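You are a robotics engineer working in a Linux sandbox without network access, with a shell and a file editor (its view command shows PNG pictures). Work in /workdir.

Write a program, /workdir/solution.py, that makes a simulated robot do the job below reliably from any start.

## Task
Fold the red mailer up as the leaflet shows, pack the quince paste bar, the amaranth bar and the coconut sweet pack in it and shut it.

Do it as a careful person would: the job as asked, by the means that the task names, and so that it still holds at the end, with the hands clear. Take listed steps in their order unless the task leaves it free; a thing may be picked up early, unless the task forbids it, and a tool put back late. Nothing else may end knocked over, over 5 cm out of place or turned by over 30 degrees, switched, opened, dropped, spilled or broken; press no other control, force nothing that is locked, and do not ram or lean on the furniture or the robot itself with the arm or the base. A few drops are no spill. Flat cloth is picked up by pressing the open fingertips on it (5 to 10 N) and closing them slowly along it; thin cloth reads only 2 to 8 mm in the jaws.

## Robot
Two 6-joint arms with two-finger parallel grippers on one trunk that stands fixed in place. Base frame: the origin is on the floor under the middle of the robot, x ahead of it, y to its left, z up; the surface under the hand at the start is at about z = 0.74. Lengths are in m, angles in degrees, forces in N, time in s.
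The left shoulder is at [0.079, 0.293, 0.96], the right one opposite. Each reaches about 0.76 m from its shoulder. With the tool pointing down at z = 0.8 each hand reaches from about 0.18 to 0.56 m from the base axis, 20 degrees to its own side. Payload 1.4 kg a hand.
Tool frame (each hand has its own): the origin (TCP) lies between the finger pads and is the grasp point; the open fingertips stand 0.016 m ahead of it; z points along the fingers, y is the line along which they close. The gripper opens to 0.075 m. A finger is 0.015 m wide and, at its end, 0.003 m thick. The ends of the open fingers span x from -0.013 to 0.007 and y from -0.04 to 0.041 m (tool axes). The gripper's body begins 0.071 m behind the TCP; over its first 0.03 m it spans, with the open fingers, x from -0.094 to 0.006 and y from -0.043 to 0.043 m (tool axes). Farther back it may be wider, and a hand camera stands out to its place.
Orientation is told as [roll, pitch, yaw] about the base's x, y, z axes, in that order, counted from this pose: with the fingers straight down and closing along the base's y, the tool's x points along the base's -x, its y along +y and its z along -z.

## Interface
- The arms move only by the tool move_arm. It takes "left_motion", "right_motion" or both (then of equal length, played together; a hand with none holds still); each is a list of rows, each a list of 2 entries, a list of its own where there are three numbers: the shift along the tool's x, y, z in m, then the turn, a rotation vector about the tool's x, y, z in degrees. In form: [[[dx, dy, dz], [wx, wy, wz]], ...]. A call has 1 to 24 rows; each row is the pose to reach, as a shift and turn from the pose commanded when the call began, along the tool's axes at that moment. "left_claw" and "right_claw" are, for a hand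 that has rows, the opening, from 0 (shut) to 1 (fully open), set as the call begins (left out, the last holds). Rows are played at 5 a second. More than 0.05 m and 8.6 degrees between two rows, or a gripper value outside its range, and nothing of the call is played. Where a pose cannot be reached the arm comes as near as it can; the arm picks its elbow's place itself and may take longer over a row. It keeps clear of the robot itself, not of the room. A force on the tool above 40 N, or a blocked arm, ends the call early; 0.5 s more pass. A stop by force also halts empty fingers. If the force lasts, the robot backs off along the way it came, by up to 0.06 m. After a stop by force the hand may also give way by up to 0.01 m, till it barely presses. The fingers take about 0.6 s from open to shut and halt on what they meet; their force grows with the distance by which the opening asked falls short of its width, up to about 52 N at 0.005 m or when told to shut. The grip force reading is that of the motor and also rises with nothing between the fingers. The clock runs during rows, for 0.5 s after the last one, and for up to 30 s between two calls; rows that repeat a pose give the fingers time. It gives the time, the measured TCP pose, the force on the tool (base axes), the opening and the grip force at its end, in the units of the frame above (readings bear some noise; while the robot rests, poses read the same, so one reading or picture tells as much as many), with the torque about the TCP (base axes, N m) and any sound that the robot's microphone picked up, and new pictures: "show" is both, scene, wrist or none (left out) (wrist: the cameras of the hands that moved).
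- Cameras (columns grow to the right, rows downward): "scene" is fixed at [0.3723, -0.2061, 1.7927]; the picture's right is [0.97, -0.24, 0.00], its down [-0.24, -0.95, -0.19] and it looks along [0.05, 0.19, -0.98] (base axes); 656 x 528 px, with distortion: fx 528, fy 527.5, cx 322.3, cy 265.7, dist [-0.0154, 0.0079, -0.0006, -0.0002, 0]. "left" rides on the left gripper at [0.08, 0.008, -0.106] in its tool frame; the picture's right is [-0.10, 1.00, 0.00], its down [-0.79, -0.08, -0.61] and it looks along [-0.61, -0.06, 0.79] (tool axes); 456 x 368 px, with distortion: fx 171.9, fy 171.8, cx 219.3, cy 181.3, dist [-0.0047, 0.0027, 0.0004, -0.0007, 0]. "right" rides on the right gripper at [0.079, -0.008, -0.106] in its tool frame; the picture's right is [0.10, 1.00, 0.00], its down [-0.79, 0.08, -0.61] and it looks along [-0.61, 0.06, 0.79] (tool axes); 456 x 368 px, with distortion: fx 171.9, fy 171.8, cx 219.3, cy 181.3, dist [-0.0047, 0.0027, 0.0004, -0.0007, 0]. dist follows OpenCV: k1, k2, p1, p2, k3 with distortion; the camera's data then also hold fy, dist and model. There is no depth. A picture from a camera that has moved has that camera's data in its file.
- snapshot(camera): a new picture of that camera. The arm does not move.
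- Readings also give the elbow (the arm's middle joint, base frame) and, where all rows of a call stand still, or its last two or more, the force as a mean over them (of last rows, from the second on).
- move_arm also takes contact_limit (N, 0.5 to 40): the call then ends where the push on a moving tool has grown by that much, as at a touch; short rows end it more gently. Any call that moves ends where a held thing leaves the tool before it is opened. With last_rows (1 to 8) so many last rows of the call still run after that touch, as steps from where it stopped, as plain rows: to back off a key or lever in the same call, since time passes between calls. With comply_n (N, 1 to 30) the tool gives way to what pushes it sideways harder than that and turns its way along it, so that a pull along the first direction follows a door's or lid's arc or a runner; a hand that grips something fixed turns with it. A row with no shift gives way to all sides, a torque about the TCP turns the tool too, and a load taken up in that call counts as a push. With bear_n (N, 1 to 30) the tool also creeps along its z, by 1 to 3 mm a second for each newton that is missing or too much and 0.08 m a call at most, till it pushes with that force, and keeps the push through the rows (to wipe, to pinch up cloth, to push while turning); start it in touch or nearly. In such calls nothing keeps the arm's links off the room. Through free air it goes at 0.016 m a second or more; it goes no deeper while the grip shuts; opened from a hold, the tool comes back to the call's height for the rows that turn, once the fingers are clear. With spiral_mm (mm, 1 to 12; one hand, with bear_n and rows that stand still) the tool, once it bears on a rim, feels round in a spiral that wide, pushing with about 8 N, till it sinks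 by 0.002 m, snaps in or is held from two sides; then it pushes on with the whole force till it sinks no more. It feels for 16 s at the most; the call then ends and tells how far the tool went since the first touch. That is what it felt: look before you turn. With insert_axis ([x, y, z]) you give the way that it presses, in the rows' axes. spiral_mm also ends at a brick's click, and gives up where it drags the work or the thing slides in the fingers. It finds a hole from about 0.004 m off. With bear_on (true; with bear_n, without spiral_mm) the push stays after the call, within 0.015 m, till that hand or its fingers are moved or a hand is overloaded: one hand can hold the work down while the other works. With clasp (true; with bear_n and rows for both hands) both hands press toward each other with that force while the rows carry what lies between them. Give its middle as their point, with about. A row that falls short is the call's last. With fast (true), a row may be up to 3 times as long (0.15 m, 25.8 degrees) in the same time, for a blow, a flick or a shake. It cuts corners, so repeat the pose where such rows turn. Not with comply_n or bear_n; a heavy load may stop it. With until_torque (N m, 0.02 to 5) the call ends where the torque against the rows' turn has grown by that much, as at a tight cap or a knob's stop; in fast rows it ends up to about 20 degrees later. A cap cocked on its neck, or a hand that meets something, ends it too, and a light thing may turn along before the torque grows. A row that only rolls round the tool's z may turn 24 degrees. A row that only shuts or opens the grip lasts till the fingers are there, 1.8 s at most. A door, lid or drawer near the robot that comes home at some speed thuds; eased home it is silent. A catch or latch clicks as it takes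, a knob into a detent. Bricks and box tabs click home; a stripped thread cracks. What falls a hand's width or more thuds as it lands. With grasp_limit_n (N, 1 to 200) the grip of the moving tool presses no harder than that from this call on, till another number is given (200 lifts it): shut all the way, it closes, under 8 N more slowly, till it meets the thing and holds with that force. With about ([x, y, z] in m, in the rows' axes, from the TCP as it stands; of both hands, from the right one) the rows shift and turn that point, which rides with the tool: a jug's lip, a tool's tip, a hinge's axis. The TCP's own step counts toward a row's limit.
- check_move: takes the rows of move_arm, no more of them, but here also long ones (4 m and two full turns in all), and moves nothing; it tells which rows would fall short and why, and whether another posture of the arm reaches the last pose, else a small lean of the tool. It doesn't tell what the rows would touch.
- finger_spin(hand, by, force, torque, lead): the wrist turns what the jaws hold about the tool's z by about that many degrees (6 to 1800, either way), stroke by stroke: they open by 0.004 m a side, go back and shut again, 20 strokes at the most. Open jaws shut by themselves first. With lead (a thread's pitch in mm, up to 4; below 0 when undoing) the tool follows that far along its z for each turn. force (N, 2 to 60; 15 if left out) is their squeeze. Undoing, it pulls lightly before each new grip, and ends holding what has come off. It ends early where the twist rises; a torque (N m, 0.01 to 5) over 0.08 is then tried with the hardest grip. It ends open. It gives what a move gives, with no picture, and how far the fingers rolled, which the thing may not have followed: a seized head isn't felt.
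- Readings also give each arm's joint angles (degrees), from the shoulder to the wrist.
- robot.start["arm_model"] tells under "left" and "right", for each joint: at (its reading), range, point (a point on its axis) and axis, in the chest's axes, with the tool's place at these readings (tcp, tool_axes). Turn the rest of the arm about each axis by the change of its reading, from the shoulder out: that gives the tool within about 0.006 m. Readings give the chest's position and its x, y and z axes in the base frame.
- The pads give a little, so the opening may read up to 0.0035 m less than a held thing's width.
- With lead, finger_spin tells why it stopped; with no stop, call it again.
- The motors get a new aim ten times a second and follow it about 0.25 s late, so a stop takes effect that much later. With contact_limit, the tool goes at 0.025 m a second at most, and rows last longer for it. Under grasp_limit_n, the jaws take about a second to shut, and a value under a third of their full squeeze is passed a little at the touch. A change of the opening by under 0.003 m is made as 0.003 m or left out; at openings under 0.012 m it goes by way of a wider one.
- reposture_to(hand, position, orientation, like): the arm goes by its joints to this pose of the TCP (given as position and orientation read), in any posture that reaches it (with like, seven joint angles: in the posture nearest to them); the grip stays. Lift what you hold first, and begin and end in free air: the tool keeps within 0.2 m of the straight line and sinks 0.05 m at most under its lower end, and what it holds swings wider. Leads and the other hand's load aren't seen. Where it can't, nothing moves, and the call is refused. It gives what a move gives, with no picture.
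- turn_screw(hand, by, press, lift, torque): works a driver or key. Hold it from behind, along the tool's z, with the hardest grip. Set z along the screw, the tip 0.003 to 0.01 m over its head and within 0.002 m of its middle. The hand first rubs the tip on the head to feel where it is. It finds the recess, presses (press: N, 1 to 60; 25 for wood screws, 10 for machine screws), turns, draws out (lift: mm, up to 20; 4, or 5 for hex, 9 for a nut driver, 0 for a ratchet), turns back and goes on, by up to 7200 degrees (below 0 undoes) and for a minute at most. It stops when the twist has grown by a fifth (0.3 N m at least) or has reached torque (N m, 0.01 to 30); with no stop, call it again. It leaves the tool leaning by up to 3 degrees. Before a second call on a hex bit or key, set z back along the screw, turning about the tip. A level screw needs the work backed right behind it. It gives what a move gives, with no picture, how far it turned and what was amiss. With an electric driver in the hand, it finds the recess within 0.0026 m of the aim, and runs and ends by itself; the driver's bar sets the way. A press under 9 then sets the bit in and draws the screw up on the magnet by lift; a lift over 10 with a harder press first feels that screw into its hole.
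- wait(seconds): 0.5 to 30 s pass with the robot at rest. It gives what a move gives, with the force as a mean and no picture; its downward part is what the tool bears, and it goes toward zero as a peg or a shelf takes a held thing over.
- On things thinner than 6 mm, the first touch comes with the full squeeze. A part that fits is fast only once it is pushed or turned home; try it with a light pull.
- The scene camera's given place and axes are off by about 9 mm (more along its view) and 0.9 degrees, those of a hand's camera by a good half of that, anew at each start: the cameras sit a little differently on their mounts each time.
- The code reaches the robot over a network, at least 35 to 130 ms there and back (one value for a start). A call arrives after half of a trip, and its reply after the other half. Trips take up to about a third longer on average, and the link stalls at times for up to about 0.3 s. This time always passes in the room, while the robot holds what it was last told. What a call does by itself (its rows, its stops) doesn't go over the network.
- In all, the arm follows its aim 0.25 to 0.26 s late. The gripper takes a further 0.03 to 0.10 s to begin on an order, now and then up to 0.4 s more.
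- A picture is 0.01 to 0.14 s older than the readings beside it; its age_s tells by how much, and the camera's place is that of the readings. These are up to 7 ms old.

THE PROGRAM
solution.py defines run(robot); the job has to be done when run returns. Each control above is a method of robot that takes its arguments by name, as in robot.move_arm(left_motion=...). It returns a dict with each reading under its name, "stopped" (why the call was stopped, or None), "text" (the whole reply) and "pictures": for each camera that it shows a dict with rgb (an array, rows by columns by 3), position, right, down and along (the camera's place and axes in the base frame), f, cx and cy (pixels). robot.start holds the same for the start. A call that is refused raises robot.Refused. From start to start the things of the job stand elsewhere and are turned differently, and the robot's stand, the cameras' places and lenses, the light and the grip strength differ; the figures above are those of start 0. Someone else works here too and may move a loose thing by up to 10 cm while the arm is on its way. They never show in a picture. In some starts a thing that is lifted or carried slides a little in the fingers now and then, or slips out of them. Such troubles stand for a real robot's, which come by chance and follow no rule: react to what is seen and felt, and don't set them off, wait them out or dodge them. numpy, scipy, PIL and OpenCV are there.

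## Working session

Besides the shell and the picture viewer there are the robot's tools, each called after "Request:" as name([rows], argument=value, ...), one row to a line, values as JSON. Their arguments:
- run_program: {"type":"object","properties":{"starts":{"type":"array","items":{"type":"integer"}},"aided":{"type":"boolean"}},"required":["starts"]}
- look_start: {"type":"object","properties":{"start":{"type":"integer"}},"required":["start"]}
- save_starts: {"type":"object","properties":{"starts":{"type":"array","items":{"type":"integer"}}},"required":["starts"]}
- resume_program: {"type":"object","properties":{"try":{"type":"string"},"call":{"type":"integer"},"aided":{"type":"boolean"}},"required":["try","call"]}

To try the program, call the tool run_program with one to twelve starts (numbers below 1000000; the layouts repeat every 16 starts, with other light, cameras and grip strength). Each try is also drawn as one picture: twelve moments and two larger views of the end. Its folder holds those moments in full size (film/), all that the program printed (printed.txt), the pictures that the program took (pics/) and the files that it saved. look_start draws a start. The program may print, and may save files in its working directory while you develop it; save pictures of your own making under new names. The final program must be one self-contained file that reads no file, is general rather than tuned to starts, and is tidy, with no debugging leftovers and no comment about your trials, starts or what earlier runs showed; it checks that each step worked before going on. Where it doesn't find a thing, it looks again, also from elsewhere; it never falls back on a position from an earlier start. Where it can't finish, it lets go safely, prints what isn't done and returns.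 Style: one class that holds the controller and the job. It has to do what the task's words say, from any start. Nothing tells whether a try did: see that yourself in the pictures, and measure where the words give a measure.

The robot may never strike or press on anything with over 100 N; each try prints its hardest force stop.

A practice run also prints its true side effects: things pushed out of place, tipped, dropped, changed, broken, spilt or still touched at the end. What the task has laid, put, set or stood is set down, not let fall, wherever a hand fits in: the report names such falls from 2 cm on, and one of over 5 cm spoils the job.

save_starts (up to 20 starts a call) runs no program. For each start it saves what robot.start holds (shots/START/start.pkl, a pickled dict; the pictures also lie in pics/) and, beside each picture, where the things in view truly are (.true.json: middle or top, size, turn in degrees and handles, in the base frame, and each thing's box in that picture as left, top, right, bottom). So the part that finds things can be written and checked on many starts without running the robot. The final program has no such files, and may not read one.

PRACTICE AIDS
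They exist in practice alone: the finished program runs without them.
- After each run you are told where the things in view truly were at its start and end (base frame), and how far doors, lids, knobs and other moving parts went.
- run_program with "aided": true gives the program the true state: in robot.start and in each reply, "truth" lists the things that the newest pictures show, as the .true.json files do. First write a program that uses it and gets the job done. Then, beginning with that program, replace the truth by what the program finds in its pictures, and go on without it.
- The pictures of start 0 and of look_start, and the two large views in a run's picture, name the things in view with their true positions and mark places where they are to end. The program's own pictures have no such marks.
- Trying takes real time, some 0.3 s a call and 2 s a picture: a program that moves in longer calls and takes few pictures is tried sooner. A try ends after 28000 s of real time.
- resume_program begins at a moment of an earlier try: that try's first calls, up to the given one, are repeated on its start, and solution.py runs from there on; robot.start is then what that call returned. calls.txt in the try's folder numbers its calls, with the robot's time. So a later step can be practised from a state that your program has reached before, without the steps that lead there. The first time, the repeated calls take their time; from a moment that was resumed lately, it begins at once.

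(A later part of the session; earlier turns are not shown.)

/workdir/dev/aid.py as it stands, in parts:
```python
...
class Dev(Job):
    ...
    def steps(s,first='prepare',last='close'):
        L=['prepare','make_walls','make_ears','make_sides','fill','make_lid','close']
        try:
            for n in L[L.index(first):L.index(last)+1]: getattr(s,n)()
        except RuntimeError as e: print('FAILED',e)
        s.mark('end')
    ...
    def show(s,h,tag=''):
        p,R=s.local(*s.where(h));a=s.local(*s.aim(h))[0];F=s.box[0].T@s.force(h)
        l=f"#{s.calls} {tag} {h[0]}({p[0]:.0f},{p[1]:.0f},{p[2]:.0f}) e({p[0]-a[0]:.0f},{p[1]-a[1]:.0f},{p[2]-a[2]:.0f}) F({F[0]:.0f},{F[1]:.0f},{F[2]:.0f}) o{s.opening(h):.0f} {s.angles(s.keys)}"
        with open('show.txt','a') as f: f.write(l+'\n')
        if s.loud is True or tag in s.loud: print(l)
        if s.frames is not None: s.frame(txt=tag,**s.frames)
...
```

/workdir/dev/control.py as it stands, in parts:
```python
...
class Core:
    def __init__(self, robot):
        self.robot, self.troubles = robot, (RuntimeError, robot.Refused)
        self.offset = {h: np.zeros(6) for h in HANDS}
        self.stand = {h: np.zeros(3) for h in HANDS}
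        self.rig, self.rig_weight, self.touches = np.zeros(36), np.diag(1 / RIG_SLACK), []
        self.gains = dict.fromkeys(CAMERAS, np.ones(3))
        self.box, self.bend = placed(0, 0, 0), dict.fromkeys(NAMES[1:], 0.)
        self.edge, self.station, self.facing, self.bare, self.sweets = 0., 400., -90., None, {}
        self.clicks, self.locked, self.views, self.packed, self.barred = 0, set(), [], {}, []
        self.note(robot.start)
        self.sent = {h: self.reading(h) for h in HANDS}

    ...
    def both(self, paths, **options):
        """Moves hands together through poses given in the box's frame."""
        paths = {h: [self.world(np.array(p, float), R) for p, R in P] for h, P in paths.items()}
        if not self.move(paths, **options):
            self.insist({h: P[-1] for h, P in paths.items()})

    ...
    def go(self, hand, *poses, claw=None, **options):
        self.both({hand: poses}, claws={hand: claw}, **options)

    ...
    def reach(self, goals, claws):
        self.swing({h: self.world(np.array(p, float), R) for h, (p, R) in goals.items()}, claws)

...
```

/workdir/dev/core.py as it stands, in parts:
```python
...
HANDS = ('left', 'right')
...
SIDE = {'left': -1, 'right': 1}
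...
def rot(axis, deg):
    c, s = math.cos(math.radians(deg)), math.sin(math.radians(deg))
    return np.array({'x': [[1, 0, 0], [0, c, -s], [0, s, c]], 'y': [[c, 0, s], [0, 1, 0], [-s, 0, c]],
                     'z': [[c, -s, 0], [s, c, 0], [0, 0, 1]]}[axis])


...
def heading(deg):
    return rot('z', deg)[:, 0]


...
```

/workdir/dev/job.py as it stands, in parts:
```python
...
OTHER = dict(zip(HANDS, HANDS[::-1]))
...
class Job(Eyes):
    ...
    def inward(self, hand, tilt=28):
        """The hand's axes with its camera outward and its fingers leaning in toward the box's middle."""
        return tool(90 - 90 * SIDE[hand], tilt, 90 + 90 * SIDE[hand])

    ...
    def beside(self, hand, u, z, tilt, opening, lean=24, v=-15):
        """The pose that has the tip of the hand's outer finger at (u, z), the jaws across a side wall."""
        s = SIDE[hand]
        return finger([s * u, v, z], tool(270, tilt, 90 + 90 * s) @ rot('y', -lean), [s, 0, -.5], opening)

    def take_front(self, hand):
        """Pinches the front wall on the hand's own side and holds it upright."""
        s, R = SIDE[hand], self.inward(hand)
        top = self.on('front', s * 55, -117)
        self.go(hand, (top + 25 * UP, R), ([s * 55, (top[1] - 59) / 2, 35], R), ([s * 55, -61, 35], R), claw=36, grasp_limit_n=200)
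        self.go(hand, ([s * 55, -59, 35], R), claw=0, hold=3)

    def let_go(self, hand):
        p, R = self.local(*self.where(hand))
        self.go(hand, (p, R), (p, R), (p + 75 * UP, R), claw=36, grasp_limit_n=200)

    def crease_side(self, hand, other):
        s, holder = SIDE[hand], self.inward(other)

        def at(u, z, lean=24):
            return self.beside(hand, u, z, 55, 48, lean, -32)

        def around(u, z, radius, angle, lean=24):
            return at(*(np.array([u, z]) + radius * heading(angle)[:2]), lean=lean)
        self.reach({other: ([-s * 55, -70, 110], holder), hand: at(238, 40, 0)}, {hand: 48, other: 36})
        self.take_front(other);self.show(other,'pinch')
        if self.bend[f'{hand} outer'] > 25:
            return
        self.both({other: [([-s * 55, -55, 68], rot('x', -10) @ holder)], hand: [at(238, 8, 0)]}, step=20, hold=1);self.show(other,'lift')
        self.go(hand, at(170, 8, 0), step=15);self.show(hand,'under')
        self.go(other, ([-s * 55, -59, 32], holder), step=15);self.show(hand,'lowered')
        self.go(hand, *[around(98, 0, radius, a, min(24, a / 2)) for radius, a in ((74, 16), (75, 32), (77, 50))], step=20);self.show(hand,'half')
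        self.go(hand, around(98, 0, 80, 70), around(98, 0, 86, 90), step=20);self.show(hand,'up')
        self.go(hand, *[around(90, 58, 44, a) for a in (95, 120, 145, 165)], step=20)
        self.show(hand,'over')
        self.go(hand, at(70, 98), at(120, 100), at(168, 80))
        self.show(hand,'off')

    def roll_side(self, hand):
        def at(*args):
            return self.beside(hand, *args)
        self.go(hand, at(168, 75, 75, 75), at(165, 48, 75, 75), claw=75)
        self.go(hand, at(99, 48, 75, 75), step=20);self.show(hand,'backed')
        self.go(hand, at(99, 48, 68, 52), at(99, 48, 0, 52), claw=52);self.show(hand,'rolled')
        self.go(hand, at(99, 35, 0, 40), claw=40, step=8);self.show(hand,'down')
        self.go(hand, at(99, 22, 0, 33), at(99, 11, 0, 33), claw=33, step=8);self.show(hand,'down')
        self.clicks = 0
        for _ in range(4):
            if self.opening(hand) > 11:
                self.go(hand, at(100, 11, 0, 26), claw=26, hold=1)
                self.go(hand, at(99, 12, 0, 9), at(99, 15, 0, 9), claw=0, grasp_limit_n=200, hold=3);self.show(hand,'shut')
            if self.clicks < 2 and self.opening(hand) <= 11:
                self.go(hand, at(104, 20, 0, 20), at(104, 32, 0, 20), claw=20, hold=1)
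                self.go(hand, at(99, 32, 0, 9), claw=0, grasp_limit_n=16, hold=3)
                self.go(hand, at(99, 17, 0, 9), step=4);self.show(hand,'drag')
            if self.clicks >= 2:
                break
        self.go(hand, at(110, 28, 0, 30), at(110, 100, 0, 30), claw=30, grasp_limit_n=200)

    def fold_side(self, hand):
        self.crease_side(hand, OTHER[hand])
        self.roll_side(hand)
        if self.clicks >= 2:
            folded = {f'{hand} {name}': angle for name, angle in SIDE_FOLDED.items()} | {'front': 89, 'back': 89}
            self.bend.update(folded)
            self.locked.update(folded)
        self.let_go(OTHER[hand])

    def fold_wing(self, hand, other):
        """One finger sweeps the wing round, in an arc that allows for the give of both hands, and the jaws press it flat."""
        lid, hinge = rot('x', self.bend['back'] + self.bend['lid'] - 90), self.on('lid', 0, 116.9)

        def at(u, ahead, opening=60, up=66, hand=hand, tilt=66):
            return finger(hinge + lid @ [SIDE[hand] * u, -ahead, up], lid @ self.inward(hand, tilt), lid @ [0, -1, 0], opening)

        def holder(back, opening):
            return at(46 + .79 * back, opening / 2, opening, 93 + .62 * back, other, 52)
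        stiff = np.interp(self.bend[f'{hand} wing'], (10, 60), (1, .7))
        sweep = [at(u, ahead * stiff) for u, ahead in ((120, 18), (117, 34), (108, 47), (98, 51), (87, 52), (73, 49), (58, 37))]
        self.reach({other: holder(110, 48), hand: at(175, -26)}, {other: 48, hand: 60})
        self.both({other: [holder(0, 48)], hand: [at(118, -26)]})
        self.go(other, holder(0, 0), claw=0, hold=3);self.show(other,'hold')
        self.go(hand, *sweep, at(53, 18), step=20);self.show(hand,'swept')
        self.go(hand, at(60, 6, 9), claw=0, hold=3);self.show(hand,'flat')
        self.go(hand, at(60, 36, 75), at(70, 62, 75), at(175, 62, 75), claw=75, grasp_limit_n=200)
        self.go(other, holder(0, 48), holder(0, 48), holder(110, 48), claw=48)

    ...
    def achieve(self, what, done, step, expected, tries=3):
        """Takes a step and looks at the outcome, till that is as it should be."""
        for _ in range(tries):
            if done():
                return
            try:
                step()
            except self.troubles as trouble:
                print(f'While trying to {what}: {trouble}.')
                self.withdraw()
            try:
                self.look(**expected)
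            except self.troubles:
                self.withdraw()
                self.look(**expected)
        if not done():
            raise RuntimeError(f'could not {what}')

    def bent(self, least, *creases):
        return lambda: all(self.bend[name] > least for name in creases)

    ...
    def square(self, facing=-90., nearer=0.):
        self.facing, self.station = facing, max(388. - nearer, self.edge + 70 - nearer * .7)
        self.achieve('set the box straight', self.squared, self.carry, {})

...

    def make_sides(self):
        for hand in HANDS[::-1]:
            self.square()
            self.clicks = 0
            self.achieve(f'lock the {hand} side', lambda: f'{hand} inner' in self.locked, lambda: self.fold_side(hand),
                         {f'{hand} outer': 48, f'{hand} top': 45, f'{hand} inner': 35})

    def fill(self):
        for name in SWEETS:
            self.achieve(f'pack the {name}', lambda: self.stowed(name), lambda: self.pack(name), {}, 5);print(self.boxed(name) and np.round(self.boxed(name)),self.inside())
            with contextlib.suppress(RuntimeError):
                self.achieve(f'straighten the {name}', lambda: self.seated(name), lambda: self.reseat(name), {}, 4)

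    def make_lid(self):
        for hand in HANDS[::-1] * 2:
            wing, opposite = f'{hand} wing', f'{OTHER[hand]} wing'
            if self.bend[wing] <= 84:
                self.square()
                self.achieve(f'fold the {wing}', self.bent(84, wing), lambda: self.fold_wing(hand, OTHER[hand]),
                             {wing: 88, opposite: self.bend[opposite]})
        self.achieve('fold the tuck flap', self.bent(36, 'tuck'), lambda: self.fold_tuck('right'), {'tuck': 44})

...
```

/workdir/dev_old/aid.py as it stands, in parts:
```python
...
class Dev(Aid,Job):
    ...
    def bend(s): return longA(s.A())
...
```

```bash
cd /workdir; python - <<'E'
s=open('dev/job.py').read()
old=s[s.index("        stiff = np.interp(self.bend[f'{hand} wing']"):s.index("        self.reach({other: holder(110, 48)")]
new='''        size = np.interp(self.bend[f'{hand} wing'], (10, 60), (1, .7)) * (1, .85, 1.1, .75)[self.attempt]
        sweep = [at(87 + out * size, ahead * size) for out, ahead in ((30, 18), (25, 33), (17, 45), (8, 50), (-2, 52), (-15, 49), (-29, 37))]
'''
s=s.replace(old,new)
s=s.replace("self.both({other: [holder(0, 48)], hand: [at(118, -26)]})","self.both({other: [holder(0, 48)], hand: [at(117, -26)]})")
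s=s.replace("self.go(hand, *sweep, at(53, 18), step=20)","self.go(hand, *sweep, at(53, 18), step=9)")
s=s.replace("{wing: 88, opposite: self.bend[opposite]})","{wing: 88, opposite: self.bend[opposite]}, 4)")
s=s.replace("""        for _ in range(tries):
            if done():
                return
            try:
                step()""","""        for attempt in range(tries):
            if done():
                return
            try:
                self.attempt = attempt
                step()""")
old=s[s.index("    def crease_side("):s.index("    def roll_side(")]
new='''    def crease_side(self, hand, other):
        """The other hand tips the box, so that a finger gets under the side, and leans the front wall out, so that its ear gives way.
        The finger sweeps the side up and over. If the side's top is creased already, it bears on the wall below that."""
        s, holder, deep = SIDE[hand], self.inward(other), self.bend[f'{hand} top'] > 18
        tilt, opening, short = (68, 75, 25) if deep else (55, 48, 0)

        def at(u, z, lean=24, tilt=55):
            return self.beside(hand, u, z, tilt, opening, lean, -32)

        def around(u, z, radius, angle, *leans):
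            return at(*(np.array([u, z]) + radius * heading(angle)[:2]), *leans)
        self.reach({other: ([-s * 55, -70, 110], holder), hand: at(238, 40, 0, tilt)}, {hand: opening, other: 36})
        self.take_front(other);self.show(other,'pinch')
        self.both({other: [([-s * 55, -55, 68], rot('x', -10) @ holder)], hand: [at(238, 8, 0, tilt)]}, step=20, hold=1);self.show(other,'lift')
        self.go(hand, at(170 - short, 8, 0, tilt), step=15);self.show(hand,'under')
        self.go(other, ([-s * 55, -62, 32], rot('x', 12) @ holder), step=15);self.show(hand,'lowered')
        self.go(hand, *[around(98, 0, radius - short, a, min(24, a / 2), tilt) for radius, a in ((74, 16), (75, 32), (77, 50))], step=20);self.show(hand,'half')
        self.both({hand: [around(98, 0, 80 - short, 70, 24, tilt), around(98, 0, 86, 90)], other: [([-s * 55, -59, 32], holder)]}, step=20);self.show(hand,'up')
        self.go(hand, *[around(90, 58, 44, a) for a in (95, 120, 145, 165)], step=20)
        self.show(hand,'over')
        self.go(hand, at(70, 98), at(120, 100), at(168, 80))
        self.show(hand,'off')
        self.let_go(other)

'''
s=s.replace(old,new)
old=s[s.index("    def roll_side("):s.index("        self.go(hand, at(99, 48, 75, 75), step=20)")]
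new='''    def lock_side(self, hand, other):
        """The jaws stand the side up, roll its inner wall down over the ears and squeeze till its tabs click home."""
        def at(*args):
            return self.beside(hand, *args)
        self.reach({other: ([SIDE[other] * 55, -70, 110], self.inward(other)), hand: at(185, 75, 75, 75)}, {hand: 75, other: 36})
        self.take_front(other);self.show(other,'pinch')
        self.go(hand, at(168, 48, 75, 75))
'''
s=s.replace(old,new)
old=s[s.index("\n    def fold_side("):s.index("        if self.clicks >= 2:\n            folded")]
s=s.replace(old,"")
s=s.replace("""            self.locked.update(folded)
        self.let_go(OTHER[hand])""","""            self.locked.update(folded)
        self.let_go(other)""")
old=s[s.index("    def make_sides("):s.index("    def fill(")]
new='''    def make_sides(self):
        for hand in HANDS[::-1]:
            outer, top, inner = (f'{hand} {part}' for part in ('outer', 'top', 'inner'))
            self.square()
            self.achieve(f'crease the {hand} side', self.bent(25, outer), lambda: self.crease_side(hand, OTHER[hand]), {outer: 45, top: 34, inner: 2})
            self.achieve(f'lock the {hand} side', lambda: inner in self.locked, lambda: self.lock_side(hand, OTHER[hand]),
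                         {outer: 48, top: 45, inner: 35}, 4)

'''
s=s.replace(old,new)
open('dev/job.py','w').write(s)
s=open('dev/control.py').read()
s=s.replace("self.clicks, self.locked, self.views, self.packed, self.barred = 0, set(), [], {}, []","self.attempt, self.clicks, self.locked, self.views, self.packed, self.barred = 0, 0, set(), [], {}, []")
open('dev/control.py','w').write(s)
E
sed -n '/def lock_side/,/def fold_wing/p' dev/job.py; cat > solution.py <<'E'
import sys
sys.path.insert(0,'/workdir/dev')
from aid import *
def run(robot):
    b=Dev(robot);b.keys=('L','lw','rw');b.loud=True;b.steps('make_lid','make_lid')
E
```

```text
    def lock_side(self, hand, other):
        """The jaws stand the side up, roll its inner wall down over the ears and squeeze till its tabs click home."""
        def at(*args):
            return self.beside(hand, *args)
        self.reach({other: ([SIDE[other] * 55, -70, 110], self.inward(other)), hand: at(185, 75, 75, 75)}, {hand: 75, other: 36})
        self.take_front(other);self.show(other,'pinch')
        self.go(hand, at(168, 48, 75, 75))
        self.go(hand, at(99, 48, 75, 75), step=20);self.show(hand,'backed')
        self.go(hand, at(99, 48, 68, 52), at(99, 48, 0, 52), claw=52);self.show(hand,'rolled')
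        self.go(hand, at(99, 35, 0, 40), claw=40, step=8);self.show(hand,'down')
        self.go(hand, at(99, 22, 0, 33), at(99, 11, 0, 33), claw=33, step=8);self.show(hand,'down')
        self.clicks = 0
        for _ in range(4):
            if self.opening(hand) > 11:
                self.go(hand, at(100, 11, 0, 26), claw=26, hold=1)
                self.go(hand, at(99, 12, 0, 9), at(99, 15, 0, 9), claw=0, grasp_limit_n=200, hold=3);self.show(hand,'shut')
            if self.clicks < 2 and self.opening(hand) <= 11:
                self.go(hand, at(104, 20, 0, 20), at(104, 32, 0, 20), claw=20, hold=1)
                self.go(hand, at(99, 32, 0, 9), claw=0, grasp_limit_n=16, hold=3)
                self.go(hand, at(99, 17, 0, 9), step=4);self.show(hand,'drag')
            if self.clicks >= 2:
                break
        self.go(hand, at(110, 28, 0, 30), at(110, 100, 0, 30), claw=30, grasp_limit_n=200)
        if self.clicks >= 2:
            folded = {f'{hand} {name}': angle for name, angle in SIDE_FOLDED.items()} | {'front': 89, 'back': 89}
            self.bend.update(folded)
            self.locked.update(folded)
        self.let_go(other)

    def fold_wing(self, hand, other):
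```

Request:
resume_program(try="100_start60", call=388, aided=true)

```text
start 60: the program ran to its end; ended at 628 s after 29 calls; force stops 0; side effects: none; picture: runs/103_start60/film.png
truly, at the start (base frame, m): red mailer middle [0.386, 0.015, 0.741], turned -84.0 degrees; quince paste bar middle [0.333, 0.281, 0.75], turned -149.0 degrees; red mailer inside top [0.39, 0.016, 0.743], turned -84.0 degrees; amaranth bar middle [0.581, 0.278, 0.749], turned 22.0 degrees; coconut sweet pack middle [0.531, -0.208, 0.749], turned -17.0 degrees; red mailer right front ear middle [0.314, -0.115, 0.741], turned to -0.0 degrees (shut 90.0, open 0.0); red mailer right outer wall middle [0.401, -0.112, 0.741], turned to -0.0 degrees (shut 90.0, open 0.0); red mailer front wall middle [0.299, 0.005, 0.741], turned to 0.0 degrees (shut 90.0, open 0.0); red mailer right wall top middle [0.404, -0.144, 0.741], turned to 0.0 degrees (shut 90.0, open 0.0); red mailer right inner wall middle [0.408, -0.175, 0.741], turned to 0.0 degrees (shut 90.0, open 0.0); red mailer right back ear middle [0.486, -0.096, 0.741], turned to 0.0 degrees (shut 90.0, open 0.0); red mailer back wall middle [0.474, 0.025, 0.741], turned to -0.0 degrees (shut 90.0, open 0.0); red mailer left front ear middle [0.287, 0.126, 0.741], turned to -0.0 degrees (shut 90.0, open 0.0); red mailer left outer wall middle [0.372, 0.142, 0.741], turned to -0.0 degrees (shut 90.0, open 0.0); red mailer right lid wing middle [0.573, -0.073, 0.741], turned to 0.0 degrees (shut 90.0, open 0.0); red mailer lid middle [0.56, 0.034, 0.741], turned to -0.0 degrees (shut 90.0, open 0.0)
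truly, at the end (base frame, m): red mailer middle [0.399, -0.002, 0.741], turned -91.0 degrees; quince paste bar middle [0.399, -0.053, 0.753], turned -89.0 degrees; red mailer inside top [0.403, -0.002, 0.743], turned -91.0 degrees; amaranth bar middle [0.403, 0.057, 0.752], turned 87.0 degrees; coconut sweet pack middle [0.402, 0.002, 0.752], turned -90.0 degrees; red mailer right lid wing middle [0.451, -0.089, 0.862], turned to 89.8 degrees (shut 90.0, open 0.0); red mailer left lid wing middle [0.453, 0.085, 0.862], turned to 89.9 degrees (shut 90.0, open 0.0); red mailer right wall top middle [0.398, -0.097, 0.8], turned to 80.6 degrees (shut 90.0, open 0.0); red mailer left wall top middle [0.4, 0.094, 0.8], turned to 79.9 degrees (shut 90.0, open 0.0); red mailer right outer wall middle [0.398, -0.1, 0.771], turned to 89.6 degrees (shut 90.0, open 0.0); red mailer left outer wall middle [0.4, 0.097, 0.771], turned to 89.6 degrees (shut 90.0, open 0.0); red mailer right inner wall middle [0.398, -0.093, 0.772], turned to 98.6 degrees (shut 90.0, open 0.0); red mailer left inner wall middle [0.4, 0.09, 0.772], turned to 99.3 degrees (shut 90.0, open 0.0); red mailer tuck flap middle [0.472, -0.003, 0.932], turned to 47.4 degrees (shut 90.0, open 0.0); red mailer front wall middle [0.34, -0.001, 0.77], turned to 89.4 degrees (shut 90.0, open 0.0); red mailer lid middle [0.472, -0.003, 0.855], turned to -14.0 degrees (shut 90.0, open 0.0)
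truly, parts that move: red mailer right front ear turns from 90 (shut) to 0 (open) degrees: -0 at the start, -0 to -0 on the way, -0 at the end; red mailer right outer wall turns from 90 (shut) to 0 (open) degrees: -0 at the start, -0 to 89.6 on the way, 89.6 at the end; red mailer front wall turns from 90 (shut) to 0 (open) degrees: 0 at the start, 0 to 89.4 on the way, 89.4 at the end; red mailer right wall top turns from 90 (shut) to 0 (open) degrees: 0 at the start, 0 to 80.6 on the way, 80.6 at the end; red mailer right inner wall turns from 90 (shut) to 0 (open) degrees: 0 at the start, 0 to 98.6 on the way, 98.6 at the end; red mailer right back ear turns from 90 (shut) to 0 (open) degrees: 0 at the start, 0 to 0 on the way, 0 at the end; red mailer back wall turns from 90 (shut) to 0 (open) degrees: -0 at the start, -0 to 89.8 on the way, 89.8 at the end; red mailer left front ear turns from 90 (shut) to 0 (open) degrees: -0 at the start, -0 to -0 on the way, -0 at the end
resumed 0.3 388
== fold the left wing @388 t=586
#391 hold r(46,83,150) e(0,-0,0) F(-0,2,2) o2 L=-15 lw=0 rw=90 |-0,-4,-0 r-0,0,0
#392 swept l(-53,84,123) e(-0,-4,3) F(1,-7,1) o60 L=-15 lw=152 rw=90 |3,-4,0 r-0,-0,0
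#393 flat l(-59,73,126) e(1,-2,2) F(1,3,-0) o6 L=-15 lw=172 rw=90 |1,-4,0 r0,0,1
look lw=90 rw=90 [399.  -4. -90.] err [ 1. -0. -0.] 0.79 1s
== fold the tuck flap @403 t=608
#406 pinch r(52,91,188) e(0,2,-2) F(-0,0,0) o2 L=-15 lw=90 rw=90 |0,-1,-0 r0,-0,-0
#407 top r(51,72,173) e(-1,2,10) F(1,-0,5) o2 L=-15 lw=90 rw=90 |-1,-1,0 r-0,0,-0
#408 back r(51,76,184) e(-1,-0,-1) F(0,-2,-0) o2 L=-14 lw=90 rw=90 |-2,-1,1 r0,-0,-1
look T=47 [399.  -2. -91.] err [ 1.  0. -0.] 0.76 1s
== end @417 t=628
```

```bash
cd /workdir; cat > solution.py <<'E'
import sys
sys.path.insert(0,'/workdir/dev')
from aid import *
def run(robot):
    b=Dev(robot);b.keys=('F','B','ro','rt','ri','rfe','rbe','lo','lt','li');b.loud=('under','lowered','half','up','over','backed','shut');b.steps('make_sides','make_sides')
E
```

```text
(no output)
```

Request:
resume_program(try="100_start41", call=224, aided=true)

```text
start 41: the program ran to its end; ended at 460 s after 93 calls; force stops 0; side effects: none; picture: runs/104_start41/film.png
truly, at the start (base frame, m): red mailer middle [0.428, 0.205, 0.741], turned -58.0 degrees; quince paste bar middle [0.291, 0.439, 0.75], turned -42.0 degrees; red mailer inside top [0.431, 0.207, 0.743], turned -58.0 degrees; amaranth bar middle [0.466, 0.524, 0.749], turned 162.0 degrees; coconut sweet pack middle [0.379, -0.205, 0.749], turned 129.0 degrees; red mailer left front ear middle [0.29, 0.262, 0.741], turned to -0.0 degrees (shut 90.0, open 0.0); red mailer left inner wall middle [0.326, 0.367, 0.741], turned to 0.0 degrees (shut 90.0, open 0.0); red mailer left wall top middle [0.343, 0.34, 0.741], turned to 0.0 degrees (shut 90.0, open 0.0); red mailer left outer wall middle [0.36, 0.313, 0.741], turned to -0.0 degrees (shut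 90.0, open 0.0); red mailer right front ear middle [0.418, 0.056, 0.741], turned to -0.0 degrees (shut 90.0, open 0.0); red mailer front wall middle [0.353, 0.158, 0.741], turned to 0.0 degrees (shut 90.0, open 0.0); red mailer left back ear middle [0.437, 0.353, 0.741], turned to 0.0 degrees (shut 90.0, open 0.0); red mailer right outer wall middle [0.495, 0.096, 0.741], turned to -0.0 degrees (shut 90.0, open 0.0); red mailer right wall top middle [0.512, 0.069, 0.741], turned to 0.0 degrees (shut 90.0, open 0.0); red mailer back wall middle [0.502, 0.251, 0.741], turned to -0.0 degrees (shut 90.0, open 0.0); red mailer right inner wall middle [0.529, 0.042, 0.741], turned to 0.0 degrees (shut 90.0, open 0.0)
truly, at the end (base frame, m): red mailer middle [0.406, -0.001, 0.741], turned -90.0 degrees; quince paste bar middle [0.291, 0.439, 0.75], turned -42.0 degrees; red mailer inside top [0.41, -0.001, 0.743], turned -90.0 degrees; amaranth bar middle [0.466, 0.524, 0.749], turned 162.0 degrees; coconut sweet pack middle [0.427, -0.38, 0.749], turned 89.0 degrees; red mailer left wall top middle [0.405, 0.094, 0.8], turned to 81.9 degrees (shut 90.0, open 0.0); red mailer right wall top middle [0.406, -0.096, 0.8], turned to 79.8 degrees (shut 90.0, open 0.0); red mailer left lid wing middle [0.48, 0.108, 0.856], turned to 0.1 degrees (shut 90.0, open 0.0); red mailer right lid wing middle [0.482, -0.109, 0.856], turned to 0.8 degrees (shut 90.0, open 0.0); red mailer left outer wall middle [0.405, 0.098, 0.771], turned to 89.6 degrees (shut 90.0, open 0.0); red mailer right outer wall middle [0.406, -0.099, 0.771], turned to 89.6 degrees (shut 90.0, open 0.0); red mailer left inner wall middle [0.405, 0.091, 0.772], turned to 97.3 degrees (shut 90.0, open 0.0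); red mailer right inner wall middle [0.406, -0.092, 0.772], turned to 99.4 degrees (shut 90.0, open 0.0); red mailer front wall middle [0.346, -0.001, 0.77], turned to 89.5 degrees (shut 90.0, open 0.0); red mailer tuck flap middle [0.501, 0.0, 0.935], turned to 4.0 degrees (shut 90.0, open 0.0); red mailer lid middle [0.481, 0.0, 0.855], turned to -14.0 degrees (shut 90.0, open 0.0)
truly, parts that move: red mailer left front ear turns from 90 (shut) to 0 (open) degrees: -0 at the start, -5.4 to 133.2 on the way, 89.5 at the end; red mailer left inner wall turns from 90 (shut) to 0 (open) degrees: 0 at the start, 0 to 110.4 on the way, 97.3 at the end; red mailer left wall top turns from 90 (shut) to 0 (open) degrees: 0 at the start, 0 to 99.5 on the way, 81.9 at the end; red mailer left outer wall turns from 90 (shut) to 0 (open) degrees: -0 at the start, -0 to 90.4 on the way, 89.6 at the end; red mailer right front ear turns from 90 (shut) to 0 (open) degrees: -0 at the start, -5.4 to 126.8 on the way, 89.5 at the end; red mailer front wall turns from 90 (shut) to 0 (open) degrees: 0 at the start, 0 to 137.3 on the way, 89.5 at the end; red mailer left back ear turns from 90 (shut) to 0 (open) degrees: 0 at the start, -78.9 to 134.4 on the way, 89.5 at the end; red mailer right outer wall turns from 90 (shut) to 0 (open) degrees: -0 at the start, -0 to 90.4 on the way, 89.6 at the end
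resumed 0.2 224
== crease the right side @224 t=336
#229 under r(160,-32,27) e(3,-0,-1) F(1,2,-2) o48 B=87 F=86 li=-0 lo=0 lt=0 rbe=72 rfe=70 ri=3 ro=7 rt=4 |-10,-2,17 r-14,1,1
#230 lowered r(159,-33,26) e(3,-1,-1) F(2,3,-3) o48 B=86 F=78 li=-0 lo=0 lt=0 rbe=72 rfe=70 ri=5 ro=11 rt=6 |-4,6,1 r-0,0,0
#231 half r(136,-31,77) e(3,1,-1) F(2,2,-3) o48 B=86 F=78 li=-0 lo=0 lt=0 rbe=77 rfe=75 ri=4 ro=45 rt=6 |-1,7,1 r-0,-0,-0
#232 up r(87,-32,105) e(3,-0,-1) F(1,3,-2) o48 B=79 F=88 li=-0 lo=0 lt=0 rbe=88 rfe=89 ri=4 ro=86 rt=5 |-1,7,1 r-0,-0,-0
#233 over r(35,-31,92) e(1,1,2) F(2,-0,4) o48 B=81 F=88 li=-0 lo=0 lt=0 rbe=94 rfe=90 ri=13 ro=90 rt=67 |-2,7,1 r-0,-0,-0
look ro=43(39) rt=31(45) ri=1(-5) [399.  -1. -89.] err [ 2. -0.  0.] 0.81 1s
== lock the right side @243 t=360
#248 backed r(88,-14,88) e(-2,1,3) F(6,-0,4) o75 B=81 F=89 li=-0 lo=0 lt=0 rbe=92 rfe=90 ri=1 ro=90 rt=31 |-2,-1,0 r0,0,1
#253 shut r(91,-15,15) e(-3,-0,-0) F(-2,2,-3) o9 B=84 F=89 li=-0 lo=0 lt=0 rbe=90 rfe=90 ri=110 ro=90 rt=70 |-2,-1,1 r0,-0,0
   ># 262 heard: click, click
look ro=90 rt=80 ri=99 [400.   1. -89.] err [ 1. -1.  0.] 0.87 1s
== crease the left side @272 t=400
#277 under l(-159,-33,26) e(-3,-1,-2) F(-2,4,-3) o48 B=88 F=89 li=3 lo=6 lt=3 rbe=90 rfe=90 ri=99 ro=90 rt=80 |7,-7,20 r-11,-1,-1
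#278 lowered l(-159,-34,26) e(-2,-2,-2) F(-1,2,-2) o48 B=88 F=89 li=5 lo=10 lt=5 rbe=90 rfe=90 ri=99 ro=90 rt=80 |2,3,12 r11,0,-1
#279 half l(-138,-31,75) e(-4,1,-4) F(-3,2,-3) o48 B=86 F=86 li=3 lo=42 lt=4 rbe=90 rfe=90 ri=99 ro=90 rt=80 |1,4,9 r8,1,-1
#280 up l(-85,-32,103) e(-1,0,-2) F(-1,0,-2) o48 B=88 F=89 li=3 lo=90 lt=4 rbe=90 rfe=90 ri=99 ro=90 rt=80 |0,4,1 r0,0,-0
#281 over l(-35,-30,90) e(-1,2,1) F(-3,-2,3) o47 B=88 F=89 li=11 lo=90 lt=74 rbe=90 rfe=90 ri=99 ro=90 rt=80 |1,4,1 r0,0,-0
look lfe=85(73) lo=44 lt=35(42) li=1(-3) [405.  -0. -89.] err [ 1. -0.  0.] 0.86 1s
== lock the left side @291 t=424
#296 backed l(-90,-12,84) e(-0,3,0) F(-6,-0,4) o74 B=88 F=89 li=1 lo=90 lt=34 rbe=90 rfe=90 ri=99 ro=90 rt=80 |3,-0,0 r0,0,-1
#301 shut l(-94,-15,15) e(1,-0,-0) F(1,1,-2) o9 B=88 F=90 li=108 lo=90 lt=72 rbe=90 rfe=90 ri=99 ro=90 rt=80 |1,-1,1 r0,0,-1
   ># 307 heard: click, click
look lo=90 lt=82 li=97(100) [406.  -1. -90.] err [1. 0. 0.] 0.79 1s
== end @317 t=460
```

Request:
resume_program(try="100_start41", call=251, aided=true)

```text
start 41: the program ran to its end; ended at 500 s after 95 calls; force stops 5, the hardest at 50 N; side effects: none; picture: runs/105_start41/film.png
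truly, at the start (base frame, m): red mailer middle [0.428, 0.205, 0.741], turned -58.0 degrees; quince paste bar middle [0.291, 0.439, 0.75], turned -42.0 degrees; red mailer inside top [0.431, 0.207, 0.743], turned -58.0 degrees; amaranth bar middle [0.466, 0.524, 0.749], turned 162.0 degrees; coconut sweet pack middle [0.379, -0.205, 0.749], turned 129.0 degrees; red mailer left front ear middle [0.29, 0.262, 0.741], turned to -0.0 degrees (shut 90.0, open 0.0); red mailer left inner wall middle [0.326, 0.367, 0.741], turned to 0.0 degrees (shut 90.0, open 0.0); red mailer left wall top middle [0.343, 0.34, 0.741], turned to 0.0 degrees (shut 90.0, open 0.0); red mailer left outer wall middle [0.36, 0.313, 0.741], turned to -0.0 degrees (shut 90.0, open 0.0); red mailer right front ear middle [0.418, 0.056, 0.741], turned to -0.0 degrees (shut 90.0, open 0.0); red mailer front wall middle [0.353, 0.158, 0.741], turned to 0.0 degrees (shut 90.0, open 0.0); red mailer left back ear middle [0.437, 0.353, 0.741], turned to 0.0 degrees (shut 90.0, open 0.0); red mailer right outer wall middle [0.495, 0.096, 0.741], turned to -0.0 degrees (shut 90.0, open 0.0); red mailer right wall top middle [0.512, 0.069, 0.741], turned to 0.0 degrees (shut 90.0, open 0.0); red mailer back wall middle [0.502, 0.251, 0.741], turned to -0.0 degrees (shut 90.0, open 0.0); red mailer right inner wall middle [0.529, 0.042, 0.741], turned to 0.0 degrees (shut 90.0, open 0.0)
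truly, at the end (base frame, m): red mailer middle [0.421, 0.009, 0.741], turned -85.0 degrees; quince paste bar middle [0.291, 0.439, 0.75], turned -42.0 degrees; red mailer inside top [0.425, 0.009, 0.743], turned -85.0 degrees; amaranth bar middle [0.466, 0.524, 0.749], turned 162.0 degrees; coconut sweet pack middle [0.427, -0.38, 0.749], turned 89.0 degrees; red mailer right inner wall middle [0.432, -0.116, 0.82], turned to 1.5 degrees (shut 90.0, open 0.0); red mailer left front ear middle [0.372, 0.108, 0.774], turned to 73.1 degrees (shut 90.0, open 0.0); red mailer left lid wing middle [0.491, 0.124, 0.855], turned to 0.1 degrees (shut 90.0, open 0.0); red mailer left inner wall middle [0.404, 0.2, 0.742], turned to -0.0 degrees (shut 90.0, open 0.0); red mailer left wall top middle [0.407, 0.168, 0.742], turned to 0.0 degrees (shut 90.0, open 0.0); red mailer right wall top middle [0.433, -0.125, 0.789], turned to 54.8 degrees (shut 90.0, open 0.0); red mailer right front ear middle [0.391, -0.095, 0.774], turned to 77.6 degrees (shut 90.0, open 0.0); red mailer left outer wall middle [0.41, 0.136, 0.742], turned to 0.2 degrees (shut 90.0, open 0.0); red mailer left back ear middle [0.448, 0.114, 0.771], turned to 74.0 degrees (shut 90.0, open 0.0); red mailer right outer wall middle [0.432, -0.107, 0.764], turned to 50.2 degrees (shut 90.0, open 0.0); red mailer right lid wing middle [0.51, -0.092, 0.856], turned to 0.7 degrees (shut 90.0, open 0.0)
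truly, parts that move: red mailer left front ear turns from 90 (shut) to 0 (open) degrees: -0 at the start, -0 to 73.6 on the way, 73.1 at the end; red mailer left inner wall turns from 90 (shut) to 0 (open) degrees: 0 at the start, 0 to 0 on the way, -0 at the end; red mailer left wall top turns from 90 (shut) to 0 (open) degrees: 0 at the start, 0 to 0 on the way, 0 at the end; red mailer left outer wall turns from 90 (shut) to 0 (open) degrees: -0 at the start, -0 to 1.5 on the way, 0.2 at the end; red mailer right front ear turns from 90 (shut) to 0 (open) degrees: -0 at the start, -0 to 90 on the way, 77.6 at the end; red mailer front wall turns from 90 (shut) to 0 (open) degrees: 0 at the start, 0 to 92.1 on the way, 78.7 at the end; red mailer left back ear turns from 90 (shut) to 0 (open) degrees: 0 at the start, 0 to 74.6 on the way, 74 at the end; red mailer right outer wall turns from 90 (shut) to 0 (open) degrees: -0 at the start, -0 to 90.4 on the way, 50.2 at the end
-0) F(0,1,-1) o75 B=85 F=83 li=-0 lo=0 lt=0 rbe=72 rfe=70 ri=-0 ro=4 rt=37 |-1,-2,18 r-17,-0,0
#257 lowered r(132,-31,42) e(1,1,-0) F(1,1,-1) o75 B=85 F=78 li=-0 lo=0 lt=0 rbe=72 rfe=70 ri=-0 ro=13 rt=37 |-1,4,1 r-0,0,-0
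#258 half r(121,-29,69) e(3,3,-5) F(1,2,-5) o75 B=85 F=78 li=-0 lo=1 lt=0 rbe=76 rfe=74 ri=-0 ro=44 rt=37 |1,7,2 r-0,-1,-0
#259 up r(78,-31,116) e(1,1,-1) F(0,4,-2) o75 B=79 F=89 li=-0 lo=1 lt=0 rbe=85 rfe=88 ri=2 ro=73 rt=48 |0,7,1 r0,-0,0
#260 over r(26,-32,103) e(-0,-0,3) F(1,-1,2) o75 B=79 F=89 li=-0 lo=1 lt=0 rbe=89 rfe=89 ri=11 ro=85 rt=76 |0,7,1 r0,-0,0
look ro=39(36) rt=40(52) ri=1(-6) [407.   5. -86.] err [ 1. -0.  0.] 0.85 1s
== lock the right side @270 t=398
#275 backed r(89,-14,93) e(0,1,9) F(3,-0,5) o74 B=79 F=88 li=-0 lo=0 lt=0 rbe=114 rfe=87 ri=6 ro=62 rt=101 |-2,5,1 r-0,0,1
   ># 277 stopped in row 2 (right hand): the force on the tool passed its limit at 42 N (the readings are from after the stop); the commande
While trying to lock the right side: the right hand was stopped on its way.
look ro=44(50) rt=51(21) ri=2(30) [414.   7. -85.] err [ 1.  0. -0.] 0.86 1s
== lock the right side @289 t=423
#294 backed r(90,-14,95) e(1,1,10) F(3,-0,8) o75 B=85 F=89 li=-0 lo=0 lt=0 rbe=104 rfe=89 ri=3 ro=79 rt=96 |1,0,1 r0,0,0
   ># 296 stopped in row 2 (right hand): the force on the tool passed its limit at 49 N (the readings are from after the stop); the commande
While trying to lock the right side: the right hand was stopped on its way.
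look ro=49(51) rt=53(24) ri=2(31) [416.   5. -86.] err [1. 0. 0.] 0.89 1s
== lock the right side @308 t=449
#313 backed r(89,-15,93) e(-0,-0,9) F(4,-1,8) o74 B=87 F=89 li=-0 lo=0 lt=0 rbe=90 rfe=90 ri=1 ro=90 rt=56 |-1,2,1 r-0,0,0
   ># 315 stopped in row 2 (right hand): the force on the tool passed its limit at 46 N (the readings are from after the stop); the commande
While trying to lock the right side: the right hand was stopped on its way.
look ro=50 rt=54(29) ri=1(28) [420.   9. -85.] err [1. 0. 0.] 0.90 1s
== lock the right side @327 t=474
#332 backed r(89,-14,96) e(-0,1,12) F(1,0,6) o74 B=85 F=89 li=-0 lo=0 lt=0 rbe=89 rfe=89 ri=1 ro=88 rt=65 |1,-0,0 r0,0,-0
   ># 334 stopped in row 2 (right hand): the force on the tool passed its limit at 44 N (the readings are from after the stop); the commande
While trying to lock the right side: the right hand was stopped on its way.
look ro=50 rt=55(31) ri=2(26) [421.   9. -85.] err [1. 0. 0.] 0.91 1s
FAILED could not lock the right side
== end @346 t=500
```

```bash
cd /workdir; wc -l dev/*.py; cat solution.py
```

```text
   135 dev/aid.py
    61 dev/bot.py
    81 dev/bot2.py
    42 dev/bot3.py
    22 dev/boxstat.py
    26 dev/build.py
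    38 dev/chk.py
   160 dev/control.py
    90 dev/core.py
    44 dev/dry.py
     9 dev/edget.py
   138 dev/eyes.py
    91 dev/geo.py
    29 dev/geo0.py
    17 dev/he.py
    30 dev/he2.py
    12 dev/inbox.py
   632 dev/job.py
    17 dev/jtest.py
    31 dev/k2.py
    35 dev/kin.py
    14 dev/lookstat.py
     9 dev/outl.py
    18 dev/rect.py
    30 dev/rep.py
    20 dev/resid.py
   413 dev/sight.py
  1425 dev/solution_097.py
     4 dev/stub.py
    23 dev/swdata.py
    12 dev/swshow.py
    23 dev/swstat.py
    35 dev/templ.py
    64 dev/vis.py
  3830 total
import sys
sys.path.insert(0,'/workdir/dev')
from aid import *
def run(robot):
    b=Dev(robot);b.keys=('F','B','ro','rt','ri','rfe','rbe','lo','lt','li');b.loud=('under','lowered','half','up','over','backed','shut');b.steps('make_sides','make_sides')
```

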